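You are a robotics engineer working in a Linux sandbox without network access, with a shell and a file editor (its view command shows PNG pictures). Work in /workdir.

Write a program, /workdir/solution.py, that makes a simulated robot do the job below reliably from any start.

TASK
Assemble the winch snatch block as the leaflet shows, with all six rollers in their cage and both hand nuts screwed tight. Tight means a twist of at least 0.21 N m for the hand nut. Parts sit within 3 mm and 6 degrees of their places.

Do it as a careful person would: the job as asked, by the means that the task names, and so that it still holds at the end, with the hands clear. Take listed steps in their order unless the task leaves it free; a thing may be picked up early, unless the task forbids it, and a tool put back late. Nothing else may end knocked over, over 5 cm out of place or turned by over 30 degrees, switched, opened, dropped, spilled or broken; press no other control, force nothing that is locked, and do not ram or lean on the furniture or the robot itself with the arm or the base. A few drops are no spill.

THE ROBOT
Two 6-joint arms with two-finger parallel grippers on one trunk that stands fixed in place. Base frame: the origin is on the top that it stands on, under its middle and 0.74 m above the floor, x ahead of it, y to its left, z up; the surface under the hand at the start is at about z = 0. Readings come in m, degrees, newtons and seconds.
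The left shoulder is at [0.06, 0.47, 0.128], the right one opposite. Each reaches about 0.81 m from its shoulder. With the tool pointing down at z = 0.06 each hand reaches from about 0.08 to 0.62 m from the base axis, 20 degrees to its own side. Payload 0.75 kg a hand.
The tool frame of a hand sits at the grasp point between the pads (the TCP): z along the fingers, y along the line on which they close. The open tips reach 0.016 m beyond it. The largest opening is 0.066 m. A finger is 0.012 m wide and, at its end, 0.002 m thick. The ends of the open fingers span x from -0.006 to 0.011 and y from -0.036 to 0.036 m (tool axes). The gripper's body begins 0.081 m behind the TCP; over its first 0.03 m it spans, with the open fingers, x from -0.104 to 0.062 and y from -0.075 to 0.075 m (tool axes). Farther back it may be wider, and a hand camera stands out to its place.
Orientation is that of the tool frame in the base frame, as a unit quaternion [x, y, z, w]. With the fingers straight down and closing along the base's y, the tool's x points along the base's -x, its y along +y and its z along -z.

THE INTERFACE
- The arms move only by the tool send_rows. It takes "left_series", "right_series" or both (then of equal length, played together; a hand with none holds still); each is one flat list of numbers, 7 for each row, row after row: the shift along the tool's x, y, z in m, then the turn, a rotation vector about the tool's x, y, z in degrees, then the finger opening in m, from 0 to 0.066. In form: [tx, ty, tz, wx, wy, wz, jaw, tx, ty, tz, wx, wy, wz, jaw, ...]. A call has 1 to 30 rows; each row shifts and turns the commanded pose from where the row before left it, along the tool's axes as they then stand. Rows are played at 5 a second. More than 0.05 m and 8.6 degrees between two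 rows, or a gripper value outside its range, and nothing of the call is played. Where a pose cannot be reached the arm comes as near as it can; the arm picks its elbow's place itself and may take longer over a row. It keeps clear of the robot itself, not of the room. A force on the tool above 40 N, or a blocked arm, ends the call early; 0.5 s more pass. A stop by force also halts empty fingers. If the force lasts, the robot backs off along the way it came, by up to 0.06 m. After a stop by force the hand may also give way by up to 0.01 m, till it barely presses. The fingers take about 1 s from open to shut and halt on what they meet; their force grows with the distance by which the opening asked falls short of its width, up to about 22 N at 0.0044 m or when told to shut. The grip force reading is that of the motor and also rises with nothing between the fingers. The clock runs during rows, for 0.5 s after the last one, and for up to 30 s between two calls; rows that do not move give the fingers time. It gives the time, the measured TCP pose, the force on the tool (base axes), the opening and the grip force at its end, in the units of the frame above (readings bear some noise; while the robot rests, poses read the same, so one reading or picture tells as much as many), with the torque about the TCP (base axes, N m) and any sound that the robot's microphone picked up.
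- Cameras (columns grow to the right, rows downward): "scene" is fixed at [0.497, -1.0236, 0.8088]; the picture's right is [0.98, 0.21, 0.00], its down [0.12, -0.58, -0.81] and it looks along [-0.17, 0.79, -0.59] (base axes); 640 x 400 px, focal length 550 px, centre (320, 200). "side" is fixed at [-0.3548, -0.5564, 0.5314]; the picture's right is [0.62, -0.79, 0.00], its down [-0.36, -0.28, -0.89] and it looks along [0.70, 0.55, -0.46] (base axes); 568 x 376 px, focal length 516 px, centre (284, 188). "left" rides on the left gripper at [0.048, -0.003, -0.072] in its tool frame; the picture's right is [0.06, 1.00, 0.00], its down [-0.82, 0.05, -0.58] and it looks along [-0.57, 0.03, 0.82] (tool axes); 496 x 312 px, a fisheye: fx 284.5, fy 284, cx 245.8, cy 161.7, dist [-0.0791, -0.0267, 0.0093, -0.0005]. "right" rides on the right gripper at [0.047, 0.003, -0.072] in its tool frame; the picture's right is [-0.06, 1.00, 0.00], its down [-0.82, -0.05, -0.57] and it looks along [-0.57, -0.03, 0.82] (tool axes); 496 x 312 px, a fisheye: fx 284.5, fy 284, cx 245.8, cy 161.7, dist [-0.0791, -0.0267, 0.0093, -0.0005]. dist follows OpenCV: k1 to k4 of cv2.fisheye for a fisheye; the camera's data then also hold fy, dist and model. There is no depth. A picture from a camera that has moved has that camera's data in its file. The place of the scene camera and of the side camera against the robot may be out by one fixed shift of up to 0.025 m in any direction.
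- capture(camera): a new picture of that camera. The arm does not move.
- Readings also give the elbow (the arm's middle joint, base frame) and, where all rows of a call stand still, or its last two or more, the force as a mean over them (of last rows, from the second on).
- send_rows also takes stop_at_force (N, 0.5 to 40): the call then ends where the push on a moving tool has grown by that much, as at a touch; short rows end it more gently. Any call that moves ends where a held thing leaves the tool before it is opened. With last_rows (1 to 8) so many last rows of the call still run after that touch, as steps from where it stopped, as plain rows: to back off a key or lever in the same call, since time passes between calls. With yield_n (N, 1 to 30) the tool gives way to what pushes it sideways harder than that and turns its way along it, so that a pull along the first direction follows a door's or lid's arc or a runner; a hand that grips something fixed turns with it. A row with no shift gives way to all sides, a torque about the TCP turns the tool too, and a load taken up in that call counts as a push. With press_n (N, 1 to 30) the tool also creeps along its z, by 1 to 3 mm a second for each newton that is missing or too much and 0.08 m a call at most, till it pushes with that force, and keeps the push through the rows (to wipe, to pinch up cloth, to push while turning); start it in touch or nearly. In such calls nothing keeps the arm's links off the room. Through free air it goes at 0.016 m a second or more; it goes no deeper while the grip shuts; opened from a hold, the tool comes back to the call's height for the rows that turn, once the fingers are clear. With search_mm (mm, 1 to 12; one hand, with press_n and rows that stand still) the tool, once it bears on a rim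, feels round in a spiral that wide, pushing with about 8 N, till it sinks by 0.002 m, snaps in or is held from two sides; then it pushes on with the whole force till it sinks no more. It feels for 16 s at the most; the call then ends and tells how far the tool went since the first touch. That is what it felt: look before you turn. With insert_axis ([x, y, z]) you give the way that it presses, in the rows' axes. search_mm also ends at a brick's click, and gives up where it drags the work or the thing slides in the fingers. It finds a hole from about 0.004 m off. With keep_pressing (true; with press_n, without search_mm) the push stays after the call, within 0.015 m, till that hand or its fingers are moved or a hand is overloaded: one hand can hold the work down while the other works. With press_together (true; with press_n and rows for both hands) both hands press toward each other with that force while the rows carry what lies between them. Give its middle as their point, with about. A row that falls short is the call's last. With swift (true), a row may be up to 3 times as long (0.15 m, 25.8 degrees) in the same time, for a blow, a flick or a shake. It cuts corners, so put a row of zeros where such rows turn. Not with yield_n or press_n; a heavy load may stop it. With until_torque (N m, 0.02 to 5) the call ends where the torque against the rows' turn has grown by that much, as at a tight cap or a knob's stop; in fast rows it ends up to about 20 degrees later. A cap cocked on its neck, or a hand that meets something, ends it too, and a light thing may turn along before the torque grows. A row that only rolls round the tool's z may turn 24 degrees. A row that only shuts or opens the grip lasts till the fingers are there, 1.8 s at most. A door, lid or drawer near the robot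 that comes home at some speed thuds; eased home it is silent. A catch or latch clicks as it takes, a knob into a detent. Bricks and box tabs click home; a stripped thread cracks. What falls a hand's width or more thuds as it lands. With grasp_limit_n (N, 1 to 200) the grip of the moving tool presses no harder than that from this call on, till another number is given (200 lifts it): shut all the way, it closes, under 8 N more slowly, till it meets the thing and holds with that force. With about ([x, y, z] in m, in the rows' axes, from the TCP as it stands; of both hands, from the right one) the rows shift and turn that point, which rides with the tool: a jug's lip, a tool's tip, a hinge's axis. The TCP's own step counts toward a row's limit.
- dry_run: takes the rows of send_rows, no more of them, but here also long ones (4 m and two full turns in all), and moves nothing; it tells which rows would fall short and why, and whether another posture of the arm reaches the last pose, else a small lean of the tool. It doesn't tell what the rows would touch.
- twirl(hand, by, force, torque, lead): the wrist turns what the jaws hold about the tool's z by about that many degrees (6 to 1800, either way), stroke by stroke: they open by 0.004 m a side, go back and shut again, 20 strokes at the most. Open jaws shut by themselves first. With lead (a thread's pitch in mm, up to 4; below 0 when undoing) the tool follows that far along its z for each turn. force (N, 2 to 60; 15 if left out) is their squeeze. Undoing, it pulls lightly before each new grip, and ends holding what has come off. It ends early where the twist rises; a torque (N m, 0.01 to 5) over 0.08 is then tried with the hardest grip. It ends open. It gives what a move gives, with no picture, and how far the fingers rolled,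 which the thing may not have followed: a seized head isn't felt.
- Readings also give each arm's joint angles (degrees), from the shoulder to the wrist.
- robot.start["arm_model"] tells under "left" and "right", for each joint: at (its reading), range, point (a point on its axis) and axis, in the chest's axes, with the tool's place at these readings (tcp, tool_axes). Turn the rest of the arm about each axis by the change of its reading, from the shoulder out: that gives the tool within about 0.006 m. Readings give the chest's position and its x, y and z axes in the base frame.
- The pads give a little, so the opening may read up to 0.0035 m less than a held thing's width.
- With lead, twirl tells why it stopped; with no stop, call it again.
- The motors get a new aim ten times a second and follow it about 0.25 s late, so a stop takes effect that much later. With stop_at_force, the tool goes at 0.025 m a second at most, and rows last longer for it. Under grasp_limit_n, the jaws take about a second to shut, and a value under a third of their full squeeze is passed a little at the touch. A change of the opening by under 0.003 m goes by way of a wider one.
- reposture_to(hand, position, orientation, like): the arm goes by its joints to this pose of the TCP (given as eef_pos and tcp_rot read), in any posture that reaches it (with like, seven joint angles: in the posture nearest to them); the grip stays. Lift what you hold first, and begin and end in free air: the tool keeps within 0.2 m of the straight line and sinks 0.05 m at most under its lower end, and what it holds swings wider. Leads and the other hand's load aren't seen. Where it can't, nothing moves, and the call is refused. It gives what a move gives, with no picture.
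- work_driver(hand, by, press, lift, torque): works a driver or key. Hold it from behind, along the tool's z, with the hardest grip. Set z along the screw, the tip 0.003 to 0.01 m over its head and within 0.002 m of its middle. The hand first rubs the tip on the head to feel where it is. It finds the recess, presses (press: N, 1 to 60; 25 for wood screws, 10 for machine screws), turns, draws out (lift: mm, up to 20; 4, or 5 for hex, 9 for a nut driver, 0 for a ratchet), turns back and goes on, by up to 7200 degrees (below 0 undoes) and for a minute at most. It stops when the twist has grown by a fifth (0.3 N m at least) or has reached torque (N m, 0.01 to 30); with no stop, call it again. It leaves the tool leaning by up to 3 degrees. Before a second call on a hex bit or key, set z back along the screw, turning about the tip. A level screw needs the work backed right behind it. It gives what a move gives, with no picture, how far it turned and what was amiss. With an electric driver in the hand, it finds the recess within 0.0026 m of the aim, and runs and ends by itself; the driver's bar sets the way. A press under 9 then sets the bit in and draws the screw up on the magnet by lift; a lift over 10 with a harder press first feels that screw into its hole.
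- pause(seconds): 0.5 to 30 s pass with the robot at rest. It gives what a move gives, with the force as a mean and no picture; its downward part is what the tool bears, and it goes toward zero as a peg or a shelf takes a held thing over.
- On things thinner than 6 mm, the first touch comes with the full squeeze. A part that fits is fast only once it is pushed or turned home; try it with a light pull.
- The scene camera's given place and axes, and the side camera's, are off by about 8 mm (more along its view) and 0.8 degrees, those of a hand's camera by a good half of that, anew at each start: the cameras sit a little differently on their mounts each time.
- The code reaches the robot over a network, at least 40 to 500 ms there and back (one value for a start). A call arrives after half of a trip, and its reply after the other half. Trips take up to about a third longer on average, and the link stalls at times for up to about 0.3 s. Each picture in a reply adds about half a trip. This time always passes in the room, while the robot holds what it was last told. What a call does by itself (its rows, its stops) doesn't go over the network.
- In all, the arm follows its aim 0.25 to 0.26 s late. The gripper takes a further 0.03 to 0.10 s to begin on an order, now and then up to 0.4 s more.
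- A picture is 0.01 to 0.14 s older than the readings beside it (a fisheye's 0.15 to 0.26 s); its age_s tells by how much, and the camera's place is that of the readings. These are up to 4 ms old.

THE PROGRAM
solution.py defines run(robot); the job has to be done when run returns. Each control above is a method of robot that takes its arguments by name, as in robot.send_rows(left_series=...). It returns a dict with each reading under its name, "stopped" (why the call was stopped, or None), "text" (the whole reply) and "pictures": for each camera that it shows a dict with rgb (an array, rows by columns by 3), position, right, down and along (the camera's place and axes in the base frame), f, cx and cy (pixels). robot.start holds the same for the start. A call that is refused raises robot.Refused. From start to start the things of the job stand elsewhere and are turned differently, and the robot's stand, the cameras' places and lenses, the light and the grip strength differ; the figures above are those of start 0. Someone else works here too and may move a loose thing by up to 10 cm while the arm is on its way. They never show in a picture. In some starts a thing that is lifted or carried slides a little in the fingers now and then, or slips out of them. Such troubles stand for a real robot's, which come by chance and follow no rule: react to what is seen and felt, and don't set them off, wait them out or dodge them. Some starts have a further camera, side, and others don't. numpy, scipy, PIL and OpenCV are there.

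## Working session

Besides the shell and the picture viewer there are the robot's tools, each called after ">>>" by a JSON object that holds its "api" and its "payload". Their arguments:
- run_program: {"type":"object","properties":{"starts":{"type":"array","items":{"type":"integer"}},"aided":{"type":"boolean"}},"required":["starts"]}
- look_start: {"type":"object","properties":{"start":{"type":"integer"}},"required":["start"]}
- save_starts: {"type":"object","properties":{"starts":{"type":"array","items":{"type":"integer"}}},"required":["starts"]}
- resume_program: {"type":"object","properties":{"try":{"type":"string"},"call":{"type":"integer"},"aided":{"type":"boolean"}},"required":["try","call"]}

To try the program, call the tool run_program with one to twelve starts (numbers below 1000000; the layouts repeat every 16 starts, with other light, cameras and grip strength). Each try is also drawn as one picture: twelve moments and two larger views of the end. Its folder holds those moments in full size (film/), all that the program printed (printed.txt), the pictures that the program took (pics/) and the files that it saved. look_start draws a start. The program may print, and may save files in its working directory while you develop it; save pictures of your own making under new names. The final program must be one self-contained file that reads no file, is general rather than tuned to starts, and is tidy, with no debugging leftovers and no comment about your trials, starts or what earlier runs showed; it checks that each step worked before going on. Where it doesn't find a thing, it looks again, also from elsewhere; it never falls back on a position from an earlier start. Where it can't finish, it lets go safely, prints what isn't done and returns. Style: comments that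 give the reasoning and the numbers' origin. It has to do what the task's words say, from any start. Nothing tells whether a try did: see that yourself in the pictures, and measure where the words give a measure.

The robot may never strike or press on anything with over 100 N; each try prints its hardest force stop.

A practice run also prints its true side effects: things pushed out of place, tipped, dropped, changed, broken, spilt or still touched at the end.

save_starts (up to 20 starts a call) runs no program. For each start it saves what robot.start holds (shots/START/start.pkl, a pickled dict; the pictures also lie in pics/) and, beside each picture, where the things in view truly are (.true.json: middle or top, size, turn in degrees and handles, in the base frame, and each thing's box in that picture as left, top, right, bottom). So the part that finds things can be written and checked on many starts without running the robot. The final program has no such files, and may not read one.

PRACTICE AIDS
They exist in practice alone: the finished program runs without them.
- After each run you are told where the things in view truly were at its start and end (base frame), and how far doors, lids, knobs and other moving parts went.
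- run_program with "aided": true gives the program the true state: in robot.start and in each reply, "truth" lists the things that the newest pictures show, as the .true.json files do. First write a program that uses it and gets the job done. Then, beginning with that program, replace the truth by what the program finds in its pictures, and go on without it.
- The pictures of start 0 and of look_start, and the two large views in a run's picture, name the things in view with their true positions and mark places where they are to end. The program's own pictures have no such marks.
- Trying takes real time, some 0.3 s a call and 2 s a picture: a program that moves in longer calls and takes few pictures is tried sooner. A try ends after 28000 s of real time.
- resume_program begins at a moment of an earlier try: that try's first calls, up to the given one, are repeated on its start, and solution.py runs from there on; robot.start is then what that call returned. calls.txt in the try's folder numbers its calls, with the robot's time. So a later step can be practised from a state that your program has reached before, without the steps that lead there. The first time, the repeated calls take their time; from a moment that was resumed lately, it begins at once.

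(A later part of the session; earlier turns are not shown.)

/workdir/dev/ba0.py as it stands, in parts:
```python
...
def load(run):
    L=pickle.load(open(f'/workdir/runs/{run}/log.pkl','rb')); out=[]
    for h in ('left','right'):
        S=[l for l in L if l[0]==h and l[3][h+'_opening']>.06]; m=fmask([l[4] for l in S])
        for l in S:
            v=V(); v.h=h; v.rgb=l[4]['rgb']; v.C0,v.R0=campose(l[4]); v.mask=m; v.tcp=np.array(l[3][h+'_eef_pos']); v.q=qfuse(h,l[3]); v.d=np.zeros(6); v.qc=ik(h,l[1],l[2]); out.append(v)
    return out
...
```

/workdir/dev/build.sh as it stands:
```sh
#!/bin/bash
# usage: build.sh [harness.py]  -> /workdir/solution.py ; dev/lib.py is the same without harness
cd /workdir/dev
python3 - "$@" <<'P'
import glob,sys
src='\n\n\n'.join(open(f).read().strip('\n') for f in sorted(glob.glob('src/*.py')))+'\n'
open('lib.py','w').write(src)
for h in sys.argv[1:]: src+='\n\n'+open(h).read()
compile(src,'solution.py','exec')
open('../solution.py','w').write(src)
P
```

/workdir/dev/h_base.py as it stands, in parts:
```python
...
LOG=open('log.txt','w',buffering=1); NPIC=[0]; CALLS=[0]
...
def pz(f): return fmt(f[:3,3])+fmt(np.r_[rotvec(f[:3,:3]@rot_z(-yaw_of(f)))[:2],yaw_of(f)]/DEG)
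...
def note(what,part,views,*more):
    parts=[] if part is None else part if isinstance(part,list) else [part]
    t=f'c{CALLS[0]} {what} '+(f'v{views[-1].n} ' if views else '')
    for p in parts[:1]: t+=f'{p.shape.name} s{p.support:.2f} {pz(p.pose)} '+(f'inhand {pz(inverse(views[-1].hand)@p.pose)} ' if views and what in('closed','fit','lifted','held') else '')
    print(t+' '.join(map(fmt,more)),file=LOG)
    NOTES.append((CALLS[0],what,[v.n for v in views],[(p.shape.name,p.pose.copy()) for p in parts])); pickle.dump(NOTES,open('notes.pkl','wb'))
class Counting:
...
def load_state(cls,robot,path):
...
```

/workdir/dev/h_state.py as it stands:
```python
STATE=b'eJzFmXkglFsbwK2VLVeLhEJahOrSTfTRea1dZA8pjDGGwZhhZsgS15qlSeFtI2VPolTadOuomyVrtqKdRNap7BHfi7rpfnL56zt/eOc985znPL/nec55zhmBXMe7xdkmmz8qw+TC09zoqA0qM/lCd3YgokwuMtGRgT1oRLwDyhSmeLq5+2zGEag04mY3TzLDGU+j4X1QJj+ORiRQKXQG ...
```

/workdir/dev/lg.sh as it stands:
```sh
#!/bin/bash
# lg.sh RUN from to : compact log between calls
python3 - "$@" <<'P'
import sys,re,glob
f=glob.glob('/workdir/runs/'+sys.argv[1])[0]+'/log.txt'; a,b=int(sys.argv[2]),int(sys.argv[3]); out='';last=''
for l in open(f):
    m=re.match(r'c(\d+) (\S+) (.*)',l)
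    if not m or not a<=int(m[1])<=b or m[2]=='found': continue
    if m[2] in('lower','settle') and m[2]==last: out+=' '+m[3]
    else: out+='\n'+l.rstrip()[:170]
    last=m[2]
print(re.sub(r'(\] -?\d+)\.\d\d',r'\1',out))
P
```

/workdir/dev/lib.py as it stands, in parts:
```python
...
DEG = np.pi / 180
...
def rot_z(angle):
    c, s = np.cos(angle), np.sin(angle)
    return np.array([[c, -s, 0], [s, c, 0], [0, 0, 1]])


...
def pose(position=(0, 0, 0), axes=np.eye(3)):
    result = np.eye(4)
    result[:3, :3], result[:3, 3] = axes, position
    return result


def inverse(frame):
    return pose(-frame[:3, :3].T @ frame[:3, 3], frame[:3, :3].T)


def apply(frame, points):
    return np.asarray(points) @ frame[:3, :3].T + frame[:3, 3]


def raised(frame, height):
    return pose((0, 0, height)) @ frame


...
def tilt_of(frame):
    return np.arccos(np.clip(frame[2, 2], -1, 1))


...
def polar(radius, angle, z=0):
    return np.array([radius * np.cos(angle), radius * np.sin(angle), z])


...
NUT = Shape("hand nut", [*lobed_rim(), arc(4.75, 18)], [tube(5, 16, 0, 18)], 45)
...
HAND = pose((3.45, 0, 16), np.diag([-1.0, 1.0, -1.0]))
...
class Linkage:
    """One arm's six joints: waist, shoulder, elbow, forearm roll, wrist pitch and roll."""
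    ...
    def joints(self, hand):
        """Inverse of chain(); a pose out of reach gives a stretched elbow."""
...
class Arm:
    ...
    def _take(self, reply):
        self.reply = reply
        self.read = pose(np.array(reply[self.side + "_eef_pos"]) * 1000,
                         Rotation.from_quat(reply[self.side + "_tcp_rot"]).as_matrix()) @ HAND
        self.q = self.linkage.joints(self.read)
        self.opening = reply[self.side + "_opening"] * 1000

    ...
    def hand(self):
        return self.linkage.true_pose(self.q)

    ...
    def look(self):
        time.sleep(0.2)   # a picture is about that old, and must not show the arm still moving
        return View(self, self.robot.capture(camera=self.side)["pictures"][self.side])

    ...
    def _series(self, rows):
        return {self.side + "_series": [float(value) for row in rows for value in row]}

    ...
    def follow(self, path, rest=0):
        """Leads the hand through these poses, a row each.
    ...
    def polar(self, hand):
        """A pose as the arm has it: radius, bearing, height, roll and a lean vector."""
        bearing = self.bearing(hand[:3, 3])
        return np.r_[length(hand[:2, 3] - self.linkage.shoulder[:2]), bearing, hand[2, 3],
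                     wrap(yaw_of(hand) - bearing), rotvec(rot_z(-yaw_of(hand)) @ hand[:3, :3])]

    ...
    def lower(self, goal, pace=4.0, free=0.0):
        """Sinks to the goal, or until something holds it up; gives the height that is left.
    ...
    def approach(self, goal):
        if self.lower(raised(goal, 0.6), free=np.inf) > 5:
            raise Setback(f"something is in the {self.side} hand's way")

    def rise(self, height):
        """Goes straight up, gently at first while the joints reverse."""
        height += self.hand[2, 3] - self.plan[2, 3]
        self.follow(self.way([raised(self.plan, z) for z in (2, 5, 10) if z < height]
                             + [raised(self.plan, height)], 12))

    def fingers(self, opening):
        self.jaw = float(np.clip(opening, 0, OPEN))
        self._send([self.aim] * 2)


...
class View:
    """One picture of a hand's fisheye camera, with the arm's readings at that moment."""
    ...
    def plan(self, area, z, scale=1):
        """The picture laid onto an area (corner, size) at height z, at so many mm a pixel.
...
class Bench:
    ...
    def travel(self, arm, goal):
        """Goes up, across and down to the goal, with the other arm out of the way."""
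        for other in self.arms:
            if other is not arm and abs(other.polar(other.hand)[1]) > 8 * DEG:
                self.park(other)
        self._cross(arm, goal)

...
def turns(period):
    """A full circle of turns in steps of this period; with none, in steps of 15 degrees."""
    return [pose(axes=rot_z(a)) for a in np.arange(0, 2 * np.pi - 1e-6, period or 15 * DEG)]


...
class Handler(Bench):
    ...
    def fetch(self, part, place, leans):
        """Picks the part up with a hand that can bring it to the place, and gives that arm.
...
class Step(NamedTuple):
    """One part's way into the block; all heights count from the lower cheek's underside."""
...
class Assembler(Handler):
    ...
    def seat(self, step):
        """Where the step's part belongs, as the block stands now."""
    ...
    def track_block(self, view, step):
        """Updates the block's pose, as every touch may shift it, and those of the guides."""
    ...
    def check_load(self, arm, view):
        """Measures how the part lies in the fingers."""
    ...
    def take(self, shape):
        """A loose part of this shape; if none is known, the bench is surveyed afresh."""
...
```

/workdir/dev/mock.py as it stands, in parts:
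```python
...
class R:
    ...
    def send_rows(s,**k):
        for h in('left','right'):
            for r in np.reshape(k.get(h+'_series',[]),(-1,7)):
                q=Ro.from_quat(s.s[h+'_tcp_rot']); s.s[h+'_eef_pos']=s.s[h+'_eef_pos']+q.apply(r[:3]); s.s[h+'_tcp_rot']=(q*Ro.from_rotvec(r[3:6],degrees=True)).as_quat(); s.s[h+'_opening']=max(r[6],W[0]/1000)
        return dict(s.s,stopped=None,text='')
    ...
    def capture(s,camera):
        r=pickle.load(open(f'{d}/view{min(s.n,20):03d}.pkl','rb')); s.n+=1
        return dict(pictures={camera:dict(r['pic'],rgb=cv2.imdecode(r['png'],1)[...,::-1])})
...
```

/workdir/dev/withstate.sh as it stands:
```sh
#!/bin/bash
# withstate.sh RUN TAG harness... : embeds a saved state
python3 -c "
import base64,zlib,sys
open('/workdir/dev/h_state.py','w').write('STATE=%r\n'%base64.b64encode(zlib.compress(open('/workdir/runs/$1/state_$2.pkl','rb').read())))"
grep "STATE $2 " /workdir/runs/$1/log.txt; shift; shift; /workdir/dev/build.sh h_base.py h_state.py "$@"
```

```bash
cd /workdir/dev; cat > h_nut.py <<'E'
def main(robot):
    R=Counting(robot); d=STATE
    import io,base64,zlib
    open('st.pkl','wb').write(zlib.decompress(base64.b64decode(d)))
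    b=load_state(Assembler,R,'st.pkl')
    print('limits',b.arms[0].linkage.limits/DEG,file=LOG)
    def tr(arm,tag):
        r=R.capture(camera=arm.side); View(arm,r['pictures'][arm.side])
        for t in r.get('truth',[]):
            if 'nut' in str(t.get('name',t)) : print('   TRUTH',tag,{k:v for k,v in t.items() if k not in('box',)},file=LOG)
    def roll(arm,angle,jaw=None,**k):
        n=1+int(abs(angle)/23.5)
        if jaw is not None: arm.jaw=jaw
        r=R.send_rows(**arm._series([[0,0,0,0,0,angle/n,arm.jaw/1000]]*n),**k); arm._take(r)
        turn=inverse(HAND)@pose(axes=rot_z(angle*DEG))@HAND
        if r['stopped']:
            q=arm.linkage.joints(arm.aim); done=arm.q[5]-q[5]; turn=inverse(HAND)@pose(axes=rot_z(done))@HAND
        arm.aim=arm.aim@turn; arm.plan=arm.plan@turn
        return r
    for stud in (MAIN_STUD,STUD_2):
        step=Step(NUT,(*stud,44),63); part=b.take(NUT)
        arm=b.fetch(part,raised(b.seat(step),10),[0])
        # start at roll +150
        base=b.seat(step)
        turn=min(turns(NUT.period),key=lambda t:abs(arm.polar(base@t@inverse(arm.held))[3]-140*DEG))
        arm.held=arm.held@inverse(turn)
        at=lambda h:raised(b.seat(step),h-44)@inverse(arm.held)
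        b.travel(arm,at(100)); arm.approach(at(76))
        v=arm.look(); b.check_load(arm,v); b.track_block(v,step)
        arm.lower(at(42),pace=2)
        def st(tag):
            axis=apply(inverse(b.seat(step))@arm.hand,(HAND[0,3],0,0))
            note(tag,None,[],axis,'q5',arm.q[5]/DEG,'lag',(arm.linkage.joints(arm.aim)[5]-arm.q[5])/DEG,'F',np.array(arm.reply[arm.side+'_wrist_force']),'T',arm.reply[arm.side+'_torque'][2],'open',arm.opening,'tilt',tilt_of(arm.hand)/DEG)
        note('NUTZ',None,[],pz(inverse(b.block[0].pose)@arm.hand@arm.held)); st('contact'); tr(arm,'contact')
        print(arm.reply['text'],file=LOG)
        arm.follow([raised(arm.plan,3)]); st('eased')
        for k in range(12):
            stop=False
            for j in range(3):
                r=roll(arm,92,until_torque=0.35); st(f'stroke{k}')
                if r['stopped']: stop=True; print(r['text'],file=LOG); break
            arm.fingers(40); st('opened'); tr(arm,k)
            if stop and k>0: break
            back=-(arm.linkage.joints(arm.aim)[5]/DEG+140)
            roll(arm,back); st('back')
            arm.fingers(0); st('closed')
        arm.load=None; b.loose.remove(part); arm.jaw=50; arm.rise(50); tr(arm,'end')
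E
./py - <<'E' 2>&1 | tail -5
E
cd /workdir; cat > /tmp/a.py <<'E'
from lib import *
import pickle
st=pickle.load(open('/workdir/runs/016_start3/start.pkl','rb'))
L=Linkage(st,'left'); print(L.limits/DEG)
for roll in (-140,0,140):
    h=pose(L.shoulder*(1,1,0)+polar(400,-1,60),rot_z(-1+roll*DEG)); print(roll,L.joints(h)/DEG)
print(inverse(HAND)[:3,3])
E
./py /tmp/a.py; dev/withstate.sh 016_start3 s14 h_nut.py
```

```text
bash: line 169: ./py: No such file or directory
[[-175.  175.]
 [-104.   70.]
 [   2.  178.]
 [-175.  175.]
 [-105.  126.]
 [-175.  175.]]
-140 [-57.61553918  13.34160685 102.41643123   0.          64.24196191
 139.68024033]
0 [-5.72957795e+01  1.43706133e+01  1.00894758e+02  0.00000000e+00
  6.47346291e+01  4.69726721e-15]
140 [ -56.97601984   13.34160685  102.41643123    0.           64.24196191
 -139.68024033]
[ 3.45  0.   16.  ]
c759 STATE s14 cpu 84
```

>>> {"api": "resume_program", "payload": {"try": "016_start3", "call": 759, "aided": true}}

```text
start 3: the program ran to its end; ended at 1390 s after 179 calls; force stops 0; side effects: block nut0 is still touched; picture: runs/018_start3/film.png
truly, at the start (base frame, m): lower cheek middle [0.335, 0.09, 0.031], turned -91.0 degrees; thrust washer middle [0.333, -0.133, 0.014], turned -90.0 degrees; thrust washer middle [0.333, -0.211, 0.014], turned -90.0 degrees; inner race middle [0.478, -0.018, 0.011], turned -174.0 degrees; rope sheave middle [0.297, 0.342, 0.015], turned -89.0 degrees; roller cage middle [0.213, 0.106, 0.01], turned -101.0 degrees; steel roller middle [0.445, 0.106, 0.01], turned 69.0 degrees; steel roller middle [0.462, -0.311, 0.014], turned -32.0 degrees; steel roller middle [0.224, -0.013, 0.01], turned 63.0 degrees; steel roller middle [0.33, -0.286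, 0.014], turned 121.0 degrees; steel roller middle [0.324, -0.315, 0.014], turned -41.0 degrees; steel roller middle [0.192, -0.092, 0.01], turned -38.0 degrees; spacer bush middle [0.467, -0.1, 0.019], turned -101.0 degrees; anchor eye middle [0.457, -0.191, 0.012], turned -136.0 degrees; upper cheek middle [0.429, 0.366, 0.024], turned -89.0 degrees; hand nut middle [0.471, 0.061, 0.009], turned 110.0 degrees
truly, at the end (base frame, m): lower cheek middle [0.336, 0.09, 0.031], turned -91.0 degrees; rope sheave middle [0.337, 0.129, 0.023], turned -106.0 degrees; spacer bush middle [0.335, 0.034, 0.023], turned -98.0 degrees; anchor eye middle [0.331, -0.001, 0.015], turned -97.0 degrees; upper cheek middle [0.336, 0.098, 0.05], turned -91.0 degrees; hand nut middle [0.336, 0.034, 0.072], turned -21.0 degrees; hand nut middle [0.337, 0.129, 0.052], turned -165.0 degrees; roller tray middle [0.375, -0.205, 0.006], turned -90.0 degrees; snatch block leaflet middle [0.632, 0.114, 0.133], turned -90.0 degrees; sheave tray middle [0.367, 0.363, 0.006], turned -89.0 degrees
HARNESS CAUGHT <run_path>.Setback: the hand nut has slipped
```

```bash
cd /workdir; dev/lg.sh 018_start3 759 1000 | cut -c1-400 | head -120; grep TRUTH runs/018_start3/log.txt | cut -c1-220 | head -40
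```

```text
c759 pick hand nut s0.62 [105.2 -286.6 -0.6][-0.0 0.0 16.8] right 1.88 185.36 0.00
c762 sighted v112 hand nut s0.60 [104.9 -285.6 -0.8][-0.0 0.0 16.9]
c763 lower [2.3 2.1 -13.3] 5 [1.8 1.6 -4.7] 7 [0.7 0.9 -0.4] 6
c766 sighted v113 hand nut s0.56 [105.0 -285.7 -1.0][-0.0 -0.0 16.6]
c768 lower [-0.0 0.9 -19.8] 6 [-0.1 0.5 -15.3] 6 [0.3 0.6 -12.2] 5 [0.5 0.2 -7.7] 7 [-0.3 -0.2 -3.2] 6 [-0.5 0.1 0.5] 6
c774 closed [3.8 0.1 -3.2][1.0 -0.6 -67.4] 31
c778 lower [2.1 3.7 -29.6] 4 [1.2 3.2 -22.0] 3 [2.0 2.0 -18.0] 2 [-0.7 1.0 -14.7] -0 [0.2 0.5 -10.7] -0 [0.4 0.2 -9.0] 2 [0.8 -0.1 -8.2] 5 [-0.5 0.1 -8.2] 9
c787 setdown hand nut s0.56 [132.1 64.2 0.2][-0.5 -0.7 -42.4] 0
c787 pick hand nut s0.56 [132.1 64.2 0.0][0.0 0.0 -42.4] left 3.51 408.89 0.00
c790 sighted v114 hand nut s0.63 [131.1 64.3 -0.2][0.0 -0.0 -40.3]
c791 lower [1.5 -2.5 -12.9] 4 [0.9 -1.7 -3.3] 4 [0.2 -0.7 -0.7] 4 [0.9 -0.5 0.9] 4
c795 sighted v115 hand nut s0.66 [132.3 63.7 -1.1][0.0 0.0 -41.3]
c797 lower [1.7 -0.6 -18.8] 2 [-0.3 -0.7 -14.7] 2 [0.2 -0.2 -10.0] 3 [-0.6 0.1 -7.2] 4 [-0.6 0.0 -3.6] 5 [0.0 0.2 -0.0] 4
c803 closed [3.8 -0.1 -3.3][-1.6 -0.5 22.4] 31
c806 lower [0.3 -0.7 -9.9] 3 [0.5 -0.4 -2.5] 3 [-0.0 -0.4 -0.6] 3 [0.0 -0.0 0.2] 3
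c810 held v116 hand nut s0.56 [334.9 126.1 76.0][0.7 -0.5 -90.7] inhand [4.1 -0.2 -3.5][-1.6 -0.3 -158.5] 31 0.61 [-2.5 -0.6 2.3 -2.8 3.6 -1.2]
c810 block v116 lower cheek s0.49 [334.7 125.7 -0.3][-0.0 0.0 -89.5]
c811 lower [0.5 0.1 -31.3] 2 [-0.6 0.0 -29.9] 2 [-0.7 -0.2 -28.3] 4 [0.5 0.1 -25.9] 3 [0.1 0.1 -24.6] 3 [0.4 0.1 -21.8] 3 [0.0 -0.0 -20.2] 3 [-0.4 0.2 -19.1] 6 [-0.8 0.6 -18.0] 9 [-0.6 -0.4 -16.4] 3 [-0.1 -1.2 -12.5] 4 [0.0 -1.3 -10.8] 5 [0.4 -2.1 -8.5] 3 [0.6 -2.3 -7.7] 10 [0.5 -2.2 -7.7] 12
c825 NUTZ [-1.7 1.5 49.7][1.1 1.1 -0.1]
c825 contact [-1.0 1.1 9.1] q5 -121.34 lag 0.48 F [1.1 4.1 12.6] T -0.02 open 31.20 tilt 1.52
c827 eased [-1.1 1.1 9.3] q5 -121.60 lag 0.73 F [2.2 3.8 -7.4] T -0.07 open 31.20 tilt 1.55
c828 stroke0 [-0.1 1.2 9.6] q5 -30.26 lag 1.39 F [0.9 5.1 -11.7] T 0.04 open 31.20 tilt 1.38
c829 stroke0 [0.2 0.3 9.7] q5 61.62 lag 1.51 F [1.0 2.1 -6.8] T 0.04 open 31.20 tilt 1.40
c830 stroke0 [-0.7 0.1 9.7] q5 153.34 lag 1.78 F [0.9 2.3 -8.4] T 0.04 open 31.20 tilt 1.72
c831 opened [1.6 -2.1 10.2] q5 154.08 lag 1.05 F [-1.1 2.1 -5.0] T -0.06 open 40.30 tilt 1.49
c833 back [3.1 -2.4 11.5] q5 -140.00 lag -0.00 F [1.7 -2.1 -1.8] T 0.00 open 40.30 tilt 1.23
c834 closed [2.6 0.5 11.8] q5 -140.75 lag 0.75 F [2.1 -0.2 -1.2] T -0.04 open 29.30 tilt 1.03
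c835 stroke1 [-0.1 -2.3 11.6] q5 -49.51 lag 1.51 F [1.9 0.5 0.4] T 0.12 open 29.30 tilt 1.82
c836 stroke1 [-2.8 0.9 11.7] q5 42.22 lag 1.78 F [0.8 6.7 0.6] T 0.04 open 29.00 tilt 1.97
c837 stroke1 [0.2 3.2 11.4] q5 134.46 lag 1.54 F [5.7 -1.5 -1.3] T -0.04 open 29.00 tilt 1.09
c838 opened [3.8 -1.1 11.7] q5 134.86 lag 1.14 F [1.2 0.2 -3.4] T -0.02 open 40.00 tilt 0.78
c840 back [3.9 -1.6 13.0] q5 -140.37 lag 0.37 F [3.5 -3.7 -1.0] T 0.03 open 40.00 tilt 0.93
c841 closed [3.4 0.8 12.9] q5 -140.77 lag 0.77 F [4.4 -3.0 0.7] T -0.06 open 29.50 tilt 0.78
c842 stroke2 [0.3 -2.4 12.8] q5 -49.42 lag 1.42 F [0.0 2.2 0.3] T 0.06 open 29.50 tilt 1.62
c843 stroke2 [-2.5 1.2 12.6] q5 42.23 lag 1.77 F [-0.3 6.6 0.2] T 0.07 open 29.30 tilt 1.72
c844 stroke2 [0.3 3.0 12.7] q5 134.08 lag 1.92 F [3.8 0.0 0.6] T 0.06 open 29.30 tilt 1.09
c845 opened [3.3 -1.5 13.1] q5 134.98 lag 1.02 F [-2.3 3.0 -3.8] T -0.01 open 40.30 tilt 0.78
c847 back [4.2 -1.9 14.0] q5 -139.75 lag -0.25 F [1.8 -2.1 -1.6] T 0.01 open 40.30 tilt 0.64
c848 closed [3.7 0.3 14.1] q5 -140.25 lag 0.25 F [2.1 -0.1 0.5] T -0.09 open 29.70 tilt 0.56
c849 stroke3 [0.9 -2.8 14.2] q5 -49.63 lag 1.63 F [-2.4 4.9 0.2] T 0.08 open 29.70 tilt 1.47
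c850 stroke3 [-2.1 1.7 13.8] q5 42.38 lag 1.62 F [4.6 0.7 1.6] T 0.05 open 29.50 tilt 1.60
c851 stroke3 [1.3 4.0 13.8] q5 134.46 lag 1.54 F [5.7 -2.0 -2.0] T 0.00 open 29.50 tilt 0.69
c852 opened [3.0 -1.0 14.4] q5 134.92 lag 1.08 F [-0.5 2.7 -2.8] T -0.09 open 40.50 tilt 0.86
c854 back [4.4 -1.4 14.7] q5 -140.06 lag 0.06 F [0.5 -0.4 -1.3] T -0.04 open 40.50 tilt 0.67
c855 closed [4.0 0.4 14.8] q5 -140.45 lag 0.45 F [3.6 -1.6 0.2] T -0.12 open 29.00 tilt 0.35
c856 stroke4 [0.8 -2.1 14.6] q5 -49.92 lag 1.92 F [-2.4 3.9 0.7] T 0.05 open 29.00 tilt 1.31
c857 stroke4 [-1.0 1.3 14.4] q5 42.90 lag 1.10 F [1.3 4.1 -0.3] T 0.06 open 29.00 tilt 1.39
c858 stroke4 [1.5 2.8 14.4] q5 134.32 lag 1.68 F [3.3 0.7 -2.0] T -0.03 open 29.00 tilt 0.70
c859 opened [3.6 -1.2 14.7] q5 134.91 lag 1.09 F [1.6 -1.5 -1.4] T 0.00 open 40.00 tilt 0.75
c861 back [4.1 -1.5 15.2] q5 -140.49 lag 0.49 F [-0.3 0.5 -2.3] T -0.01 open 40.00 tilt 0.61
c862 closed [3.9 0.2 15.0] q5 -140.73 lag 0.73 F [4.6 -4.1 0.2] T 0.02 open 29.00 tilt 0.44
c863 stroke5 [1.2 -2.2 14.7] q5 -49.50 lag 1.50 F [-3.0 5.3 0.0] T 0.06 open 29.00 tilt 1.31
c864 stroke5 [-1.3 1.3 14.7] q5 42.47 lag 1.53 F [1.9 4.2 0.4] T 0.07 open 29.00 tilt 1.36
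c865 stroke5 [1.7 2.9 14.5] q5 134.30 lag 1.70 F [2.2 1.8 -2.5] T 0.01 open 29.00 tilt 0.70
c866 opened [3.2 -0.6 15.1] q5 134.93 lag 1.07 F [-2.0 2.6 -2.7] T 0.00 open 40.00 tilt 0.67
c868 back [4.0 -1.2 15.2] q5 -140.15 lag 0.15 F [1.7 -2.7 -0.3] T 0.00 open 40.00 tilt 0.51
c869 closed [4.1 -0.3 15.3] q5 -140.64 lag 0.64 F [2.2 -0.4 -0.5] T 0.01 open 29.30 tilt 0.43
c870 stroke6 [1.2 -2.9 15.3] q5 -49.94 lag 1.94 F [-2.2 4.3 -0.2] T 0.05 open 29.00 tilt 1.37
c871 stroke6 [-1.2 0.8 14.8] q5 42.17 lag 1.83 F [-1.2 6.9 0.3] T 0.07 open 29.00 tilt 1.37
c872 stroke6 [2.0 2.6 14.9] q5 134.65 lag 1.35 F [4.4 0.3 -2.2] T 0.02 open 29.00 tilt 0.54
c873 opened [3.3 -0.8 15.1] q5 135.02 lag 0.98 F [-2.3 3.1 -3.7] T -0.01 open 40.00 tilt 0.67
c875 back [4.6 -1.6 15.4] q5 -140.40 lag 0.40 F [1.5 -2.0 -0.7] T -0.01 open 40.00 tilt 0.52
c876 closed [4.5 -0.3 15.5] q5 -140.58 lag 0.58 F [2.3 -1.9 -0.7] T -0.03 open 29.00 tilt 0.27
c877 stroke7 [1.5 -1.1 16.0] q5 -49.82 lag 1.82 F [0.9 0.7 0.1] T 0.08 open 29.00 tilt 1.09
c878 stroke7 [2.8 -0.3 15.9] q5 42.52 lag 1.48 F [4.0 -2.5 -0.2] T 0.00 open 29.00 tilt 0.73
c879 stroke7 [1.3 -0.6 15.7] q5 134.34 lag 1.66 F [2.6 -1.4 1.6] T 0.10 open 29.00 tilt 0.99
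c880 opened [3.3 -1.5 15.8] q5 135.09 lag 0.91 F [0.9 0.5 -1.0] T 0.00 open 40.00 tilt 0.63
c882 back [3.9 -1.1 15.9] q5 -140.17 lag 0.17 F [0.8 -1.0 -1.6] T -0.02 open 40.00 tilt 0.45
c883 closed [7.8 -1.7 16.7] q5 -140.56 lag 0.56 F [1.3 -4.1 -1.8] T -0.05 open 0.00 tilt 0.31
c884 stroke8 [6.3 -3.2 16.7] q5 -49.32 lag 1.32 F [-2.3 1.4 -2.1] T -0.06 open 0.00 tilt 0.28
c885 stroke8 [7.8 -7.4 16.9] q5 42.27 lag 1.73 F [-5.9 1.3 -0.4] T 0.03 open 0.00 tilt 0.75
c886 stroke8 [5.8 -3.0 17.0] q5 134.48 lag 1.52 F [1.7 -2.5 -1.2] T 0.01 open 0.00 tilt 0.32
c887 opened [6.1 -2.1 18.0] q5 135.13 lag 0.87 F [-1.7 0.9 -1.3] T 0.00 open 40.00 tilt 0.31
c889 back [5.8 -1.6 17.7] q5 -140.14 lag 0.14 F [-0.6 0.3 -1.9] T 0.05 open 40.00 tilt 0.10
c890 closed [5.0 -1.2 18.0] q5 -140.62 lag 0.62 F [-1.7 1.3 -1.6] T -0.01 open 0.00 tilt 0.27
c891 stroke9 [5.2 -1.5 18.0] q5 -49.52 lag 1.52 F [-1.1 1.6 -0.9] T -0.04 open 0.00 tilt 0.25
c892 stroke9 [5.0 -1.3 18.1] q5 42.57 lag 1.43 F [0.9 -1.8 0.6] T 0.02 open 0.00 tilt 0.22
c893 stroke9 [5.6 -1.0 18.0] q5 134.57 lag 1.43 F [-0.1 1.1 -1.4] T 0.02 open 0.00 tilt 0.10
c894 opened [5.9 -1.0 18.2] q5 135.13 lag 0.87 F [-0.8 0.7 -0.7] T 0.02 open 40.00 tilt 0.09
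c896 back [5.4 -0.8 18.2] q5 -140.29 lag 0.29 F [-0.3 1.4 -0.7] T -0.05 open 40.00 tilt 0.21
c897 closed [5.4 -0.9 18.2] q5 -140.72 lag 0.72 F [-1.0 0.7 -0.4] T -0.01 open 0.00 tilt 0.22
c898 stroke10 [4.7 -1.8 18.3] q5 -49.30 lag 1.30 F [-2.1 4.1 -1.6] T 0.01 open 0.00 tilt 0.28
c899 stroke10 [4.5 -1.4 18.4] q5 42.44 lag 1.56 F [-1.9 2.1 -1.6] T -0.04 open 0.00 tilt 0.22
c900 stroke10 [5.6 -1.2 18.1] q5 134.63 lag 1.37 F [-1.5 1.0 -1.2] T 0.00 open 0.00 tilt 0.06
c901 opened [5.5 -1.2 18.2] q5 135.16 lag 0.84 F [-0.8 -0.5 -0.8] T -0.01 open 40.00 tilt 0.16
c903 back [5.2 -1.1 18.0] q5 -140.31 lag 0.31 F [0.4 0.0 -0.2] T 0.02 open 40.00 tilt 0.21
c904 closed [5.3 -1.1 18.1] q5 -140.79 lag 0.79 F [-0.6 0.5 -1.4] T 0.01 open 0.00 tilt 0.11
c905 stroke11 [5.7 -1.3 18.1] q5 -49.29 lag 1.29 F [-1.4 1.3 -1.3] T 0.01 open 0.00 tilt 0.02
c906 stroke11 [5.1 -1.0 18.2] q5 42.59 lag 1.41 F [-0.6 1.7 -1.0] T 0.04 open 0.00 tilt 0.15
c907 stroke11 [5.3 -1.3 18.2] q5 134.69 lag 1.31 F [0.4 -0.1 -0.7] T -0.02 open 0.00 tilt 0.17
c908 opened [5.4 -1.3 18.3] q5 135.27 lag 0.73 F [-1.2 -0.2 -0.5] T 0.00 open 40.00 tilt 0.16
c910 back [5.3 -1.2 18.1] q5 -140.21 lag 0.21 F [-0.3 1.1 -0.4] T 0.01 open 40.00 tilt 0.19
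c911 closed [5.3 -1.2 18.2] q5 -140.63 lag 0.63 F [-1.1 0.8 -1.2] T -0.02 open 0.00 tilt 0.11
c913 pick hand nut s0.54 [470.7 59.9 -0.1][-0.0 -0.0 44.0] left 7.78 581.86 0.00
c916 sighted v131 hand nut s0.57 [471.8 59.0 -0.2][0.0 -0.0 43.8]
c917 lower [-0.8 0.3 -12.4] 3 [-0.1 -0.7 -3.7] 3 [1.6 -0.4 5.6] 3
c920 sighted v132 hand nut s0.64 [471.2 58.7 -0.2][-0.0 -0.1 42.0]
c922 lower [0.6 -0.0 -14.6] 2 [-0.3 -0.1 -13.6] 3 [-1.1 -0.0 -11.8] 3 [-0.8 -0.0 -8.9] 2 [0.5 0.2 -3.9] -0 [-1.1 0.1 -2.9] 4 [0.3 0.4 1.3] 1
c929 closed [2.8 0.1 0.3][0.7 -1.1 -157.1] 31
c933 lower [1.5 -0.4 -8.1] 2 [0.0 -0.2 -5.2] 4 [-0.5 0.0 -1.3] 4 [-0.5 -0.1 -0.7] 3 [-0.4 -0.3 2.6] 3
c938 held v133 hand nut s0.07 [336.8 30.2 73.7][1.1 -1.0 -90.2] inhand [2.7 -0.8 0.3][0.7 -1.1 -157.6] 31 0.71 [-4.0 0.3 -7.2 0.9 4.2 2.2]
   TRUTH contact {'name': 'hand nut', 'centre': [0.471, 0.061, 0.009], 'size': [0.032, 0.032, 0.018], 'yaw': 110.0, 'tilt': 0, 'foot_top_z': [0.0, 0.018]}
   TRUTH contact {'name': 'hand nut', 'centre': [0.336, 0.129, 0.061], 'size': [0.032, 0.032, 0.018], 'yaw': -157.0, 'tilt': 0, 'foot_top_z': [0.052, 0.07]}
   TRUTH 0 {'name': 'hand nut', 'centre': [0.471, 0.061, 0.009], 'size': [0.032, 0.032, 0.018], 'yaw': 110.0, 'tilt': 0, 'foot_top_z': [0.0, 0.018]}
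   TRUTH 0 {'name': 'hand nut', 'centre': [0.336, 0.129, 0.06], 'size': [0.032, 0.032, 0.018], 'yaw': -73.0, 'tilt': 0, 'foot_top_z': [0.051, 0.069]}
   TRUTH 1 {'name': 'hand nut', 'centre': [0.471, 0.061, 0.009], 'size': [0.032, 0.032, 0.018], 'yaw': 110.0, 'tilt': 0, 'foot_top_z': [0.0, 0.018]}
   TRUTH 1 {'name': 'hand nut', 'centre': [0.336, 0.129, 0.059], 'size': [0.032, 0.032, 0.018], 'yaw': 16.0, 'tilt': 0, 'foot_top_z': [0.05, 0.068]}
   TRUTH 2 {'name': 'hand nut', 'centre': [0.471, 0.061, 0.009], 'size': [0.032, 0.032, 0.018], 'yaw': 110.0, 'tilt': 0, 'foot_top_z': [0.0, 0.018]}
   TRUTH 2 {'name': 'hand nut', 'centre': [0.335, 0.129, 0.058], 'size': [0.032, 0.032, 0.018], 'yaw': 109.0, 'tilt': 0, 'foot_top_z': [0.049, 0.067]}
   TRUTH 3 {'name': 'hand nut', 'centre': [0.471, 0.061, 0.009], 'size': [0.032, 0.032, 0.018], 'yaw': 110.0, 'tilt': 0, 'foot_top_z': [0.0, 0.018]}
   TRUTH 3 {'name': 'hand nut', 'centre': [0.336, 0.128, 0.057], 'size': [0.032, 0.032, 0.018], 'yaw': -158.0, 'tilt': 0, 'foot_top_z': [0.048, 0.066]}
   TRUTH 4 {'name': 'hand nut', 'centre': [0.471, 0.061, 0.009], 'size': [0.032, 0.032, 0.018], 'yaw': 110.0, 'tilt': 0, 'foot_top_z': [0.0, 0.018]}
   TRUTH 4 {'name': 'hand nut', 'centre': [0.336, 0.128, 0.056], 'size': [0.032, 0.032, 0.018], 'yaw': -74.0, 'tilt': 0, 'foot_top_z': [0.047, 0.065]}
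   TRUTH 5 {'name': 'hand nut', 'centre': [0.471, 0.061, 0.009], 'size': [0.032, 0.032, 0.018], 'yaw': 110.0, 'tilt': 0, 'foot_top_z': [0.0, 0.018]}
   TRUTH 5 {'name': 'hand nut', 'centre': [0.335, 0.128, 0.054], 'size': [0.032, 0.032, 0.018], 'yaw': 14.0, 'tilt': 0, 'foot_top_z': [0.045, 0.063]}
   TRUTH 6 {'name': 'hand nut', 'centre': [0.471, 0.061, 0.009], 'size': [0.032, 0.032, 0.018], 'yaw': 110.0, 'tilt': 0, 'foot_top_z': [0.0, 0.018]}
   TRUTH 6 {'name': 'hand nut', 'centre': [0.335, 0.128, 0.053], 'size': [0.032, 0.032, 0.018], 'yaw': 104.0, 'tilt': 0, 'foot_top_z': [0.044, 0.062]}
   TRUTH 7 {'name': 'hand nut', 'centre': [0.471, 0.061, 0.009], 'size': [0.032, 0.032, 0.018], 'yaw': 110.0, 'tilt': 0, 'foot_top_z': [0.0, 0.018]}
   TRUTH 7 {'name': 'hand nut', 'centre': [0.335, 0.127, 0.052], 'size': [0.032, 0.032, 0.018], 'yaw': -165.0, 'tilt': 0, 'foot_top_z': [0.043, 0.061]}
   TRUTH 8 {'name': 'hand nut', 'centre': [0.471, 0.061, 0.009], 'size': [0.032, 0.032, 0.018], 'yaw': 110.0, 'tilt': 0, 'foot_top_z': [0.0, 0.018]}
   TRUTH 8 {'name': 'hand nut', 'centre': [0.337, 0.129, 0.052], 'size': [0.032, 0.032, 0.018], 'yaw': -165.0, 'tilt': 0, 'foot_top_z': [0.043, 0.061]}
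   TRUTH 9 {'name': 'hand nut', 'centre': [0.471, 0.061, 0.009], 'size': [0.032, 0.032, 0.018], 'yaw': 110.0, 'tilt': 0, 'foot_top_z': [0.0, 0.018]}
   TRUTH 9 {'name': 'hand nut', 'centre': [0.337, 0.129, 0.052], 'size': [0.032, 0.032, 0.018], 'yaw': -165.0, 'tilt': 0, 'foot_top_z': [0.043, 0.061]}
   TRUTH 10 {'name': 'hand nut', 'centre': [0.471, 0.061, 0.009], 'size': [0.032, 0.032, 0.018], 'yaw': 110.0, 'tilt': 0, 'foot_top_z': [0.0, 0.018]}
   TRUTH 10 {'name': 'hand nut', 'centre': [0.337, 0.129, 0.052], 'size': [0.032, 0.032, 0.018], 'yaw': -165.0, 'tilt': 0, 'foot_top_z': [0.043, 0.061]}
   TRUTH 11 {'name': 'hand nut', 'centre': [0.471, 0.061, 0.009], 'size': [0.032, 0.032, 0.018], 'yaw': 110.0, 'tilt': 0, 'foot_top_z': [0.0, 0.018]}
   TRUTH 11 {'name': 'hand nut', 'centre': [0.337, 0.129, 0.052], 'size': [0.032, 0.032, 0.018], 'yaw': -165.0, 'tilt': 0, 'foot_top_z': [0.043, 0.061]}
   TRUTH end {'name': 'hand nut', 'centre': [0.471, 0.061, 0.009], 'size': [0.032, 0.032, 0.018], 'yaw': 110.0, 'tilt': 0, 'foot_top_z': [0.0, 0.018]}
   TRUTH end {'name': 'hand nut', 'centre': [0.337, 0.129, 0.052], 'size': [0.032, 0.032, 0.018], 'yaw': -165.0, 'tilt': 0, 'foot_top_z': [0.043, 0.061]}
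```

```bash
cd /workdir
for r in runs/016_start*; do echo $r; grep " held " $r/log.txt | python3 -c "
import sys,re
for l in sys.stdin:
    m=re.match(r'(c\d+) held (v\d+) (.*?) s([\d.]+) .* ([\d.]+) ([\d.]+) \[([^\]]*)\]$',l.strip())
    if not m: continue
    s,s2=float(m[4]),float(m[6]); tw=list(map(float,m[7].split()))
    if s<0.45 or s2>s+0.08: print(m[1],m[2],m[3],s,'open',m[5],'->',s2,tw)
"; done
```

```text
runs/016_start0
c181 v40 inner race 0.48 open 31.10 -> 0.62 [-0.5, -1.1, 0.9, -3.3, -0.5, 0.7]
c255 v49 roller 0.4 open 10.70 -> 0.52 [0.4, 0.9, -0.8, 2.0, -2.0, -0.4]
c289 v54 roller 0.45 open 10.80 -> 0.54 [0.8, -0.0, -1.7, -0.3, 0.5, 0.1]
c295 v55 roller 0.38 open 10.80 -> 0.25 [-0.3, -4.0, 0.2, -2.4, -1.3, 0.5]
c427 v72 roller 0.56 open 10.80 -> 0.66 [0.2, 0.1, -0.2, 0.8, 0.0, -0.0]
c580 v90 bush 0.85 open 24.10 -> 0.93 [0.4, 0.2, -1.0, -0.0, -0.6, -0.0]
c584 v91 bush 0.81 open 24.10 -> 0.9 [0.6, 0.0, -0.7, 0.0, -0.4, -0.0]
runs/016_start1
c191 v43 sheave 0.51 open 25.70 -> 0.72 [-0.4, -1.0, -0.6, -0.9, -2.2, -0.0]
c199 v44 sheave 0.53 open 25.50 -> 0.74 [-0.4, -0.3, -0.5, -0.8, -2.1, -0.0]
c264 v50 inner race 0.61 open 30.50 -> 0.71 [-1.7, 0.2, 2.3, 0.2, 1.2, 0.0]
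c268 v51 inner race 0.57 open 30.50 -> 0.65 [-0.5, -0.1, 2.6, -0.0, -2.1, -0.1]
c379 v65 roller 0.72 open 10.70 -> 0.86 [0.5, 0.4, -1.5, 0.8, 0.0, -0.2]
c384 v66 roller 0.73 open 10.70 -> 0.85 [0.9, 0.0, -1.5, -0.2, -0.2, 0.0]
c418 v71 roller 0.4 open 10.70 -> 0.24 [-2.4, -5.3, 0.9, 0.7, -0.3, -0.2]
c449 v75 roller 0.31 open 10.70 -> 0.46 [0.1, 0.4, -1.2, 0.9, -1.6, -0.2]
runs/016_start12
c235 v48 inner race 0.47 open 31.50 -> 0.59 [0.1, -0.4, -0.4, -1.4, 1.9, -0.0]
c239 v49 inner race 0.52 open 31.50 -> 0.68 [-0.1, 0.1, -0.2, 2.1, -0.3, -0.0]
c341 v60 roller 0.67 open 11.00 -> 0.82 [0.0, 0.0, -2.0, 0.7, 0.9, -0.0]
c346 v61 roller 0.75 open 11.00 -> 0.87 [0.5, 0.1, -2.1, 0.6, 1.1, -0.0]
c597 v91 roller 0.43 open 11.00 -> 0.36 [-4.7, 2.4, 2.2, 0.5, 1.1, -0.3]
c736 v108 eye 0.69 open 17.90 -> 0.83 [-0.5, 0.5, -1.6, 0.3, 1.0, -0.2]
runs/016_start14
c98 v29 washer 0.6 open 53.40 -> 0.68 [-0.3, -0.3, -0.6, 1.0, 0.8, -0.0]
c176 v39 inner race 0.46 open 30.90 -> 0.58 [1.0, -0.0, -0.8, 0.7, 1.2, -0.1]
c252 v49 roller 0.33 open 10.50 -> 0.37 [-0.2, 0.9, -0.2, 2.5, 0.7, -0.7]
c296 v57 roller 0.39 open 10.80 -> 0.34 [2.2, 0.8, 0.3, -0.2, 1.3, -0.0]
c366 v67 roller 0.63 open 10.80 -> 0.76 [0.3, -0.2, -1.8, 0.7, 1.5, -0.0]
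c372 v68 roller 0.52 open 10.80 -> 0.75 [0.8, -0.1, -2.7, 0.6, 2.1, -0.0]
c428 v74 roller 0.78 open 10.80 -> 0.87 [-0.0, -0.4, -1.2, 0.4, 1.4, -0.0]
c489 v81 roller 0.72 open 10.80 -> 0.88 [0.0, -0.1, -0.6, 1.8, 1.2, -0.0]
runs/016_start2
c220 v47 inner race 0.55 open 31.00 -> 0.64 [0.2, -0.2, 1.3, -0.6, -0.6, 0.0]
c332 v60 roller 0.63 open 10.90 -> 0.72 [-0.6, -0.1, 1.0, 0.1, 0.3, -0.0]
c424 v71 roller 0.68 open 10.90 -> 0.9 [0.8, 0.1, -2.4, -0.3, 1.8, -0.0]
c429 v72 roller 0.59 open 10.90 -> 0.9 [0.7, -0.1, -2.9, -0.4, 2.7, -0.0]
c521 v83 roller 0.65 open 10.90 -> 0.87 [-0.2, -0.1, -1.3, -0.4, 1.6, 0.0]
c526 v84 roller 0.6 open 10.90 -> 0.8 [0.6, -0.1, -2.3, -0.3, 1.6, -0.0]
c584 v90 roller 0.5 open 10.50 -> 0.73 [0.2, 0.0, -1.8, -0.5, 2.4, 0.0]
c589 v91 roller 0.53 open 10.90 -> 0.81 [1.0, -0.4, -3.3, -1.6, 1.8, -0.0]
runs/016_start3
c138 v34 sheave 0.67 open 26.70 -> 0.79 [-0.8, -0.4, -0.3, -0.2, 0.0, -0.0]
c209 v42 inner race 0.53 open 30.50 -> 0.62 [-1.4, 0.4, 0.9, 1.4, 2.0, -0.0]
c308 v53 roller 0.69 open 10.70 -> 0.88 [0.1, 0.4, -1.7, 0.8, 2.1, -0.0]
c313 v54 roller 0.68 open 10.70 -> 0.83 [0.2, 0.1, -1.3, 0.3, 2.3, -0.0]
c343 v58 roller 0.71 open 11.00 -> 0.88 [0.4, 0.1, 0.4, 1.1, -2.1, 0.0]
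c377 v63 roller 0.47 open 10.70 -> 0.61 [0.1, 0.4, -1.2, 2.2, 2.6, 0.0]
c382 v64 roller 0.57 open 10.70 -> 0.66 [0.1, 0.3, -1.3, 0.1, 2.7, 0.0]
c444 v71 roller 0.45 open 10.70 -> 0.58 [0.7, 0.3, -1.9, 0.4, 2.0, -0.0]
c501 v77 roller 0.51 open 11.00 -> 0.65 [0.4, 0.1, -0.4, 0.6, -1.9, 0.0]
c537 v82 roller 0.54 open 11.00 -> 0.82 [0.8, -0.0, -3.4, -0.1, 1.5, -0.0]
c542 v83 roller 0.55 open 11.00 -> 0.8 [1.0, 0.3, -3.2, 0.3, 1.7, -0.0]
c681 v101 eye 0.68 open 17.70 -> 0.78 [0.4, 0.1, 0.4, -0.3, -1.5, 0.2]
c688 v102 eye 0.5 open 17.70 -> 0.8 [0.5, 0.0, 2.0, -0.2, -4.3, 0.3]
c695 v103 eye 0.51 open 17.70 -> 0.8 [0.9, -0.2, 2.1, -0.2, -4.3, -0.0]
c702 v104 eye 0.39 open 17.70 -> 0.43 [-0.9, 2.3, 0.4, 4.0, 3.5, 0.5]
c708 v105 eye 0.38 open 17.70 -> 0.42 [0.3, 0.4, -1.1, 1.8, 1.0, 0.1]
```

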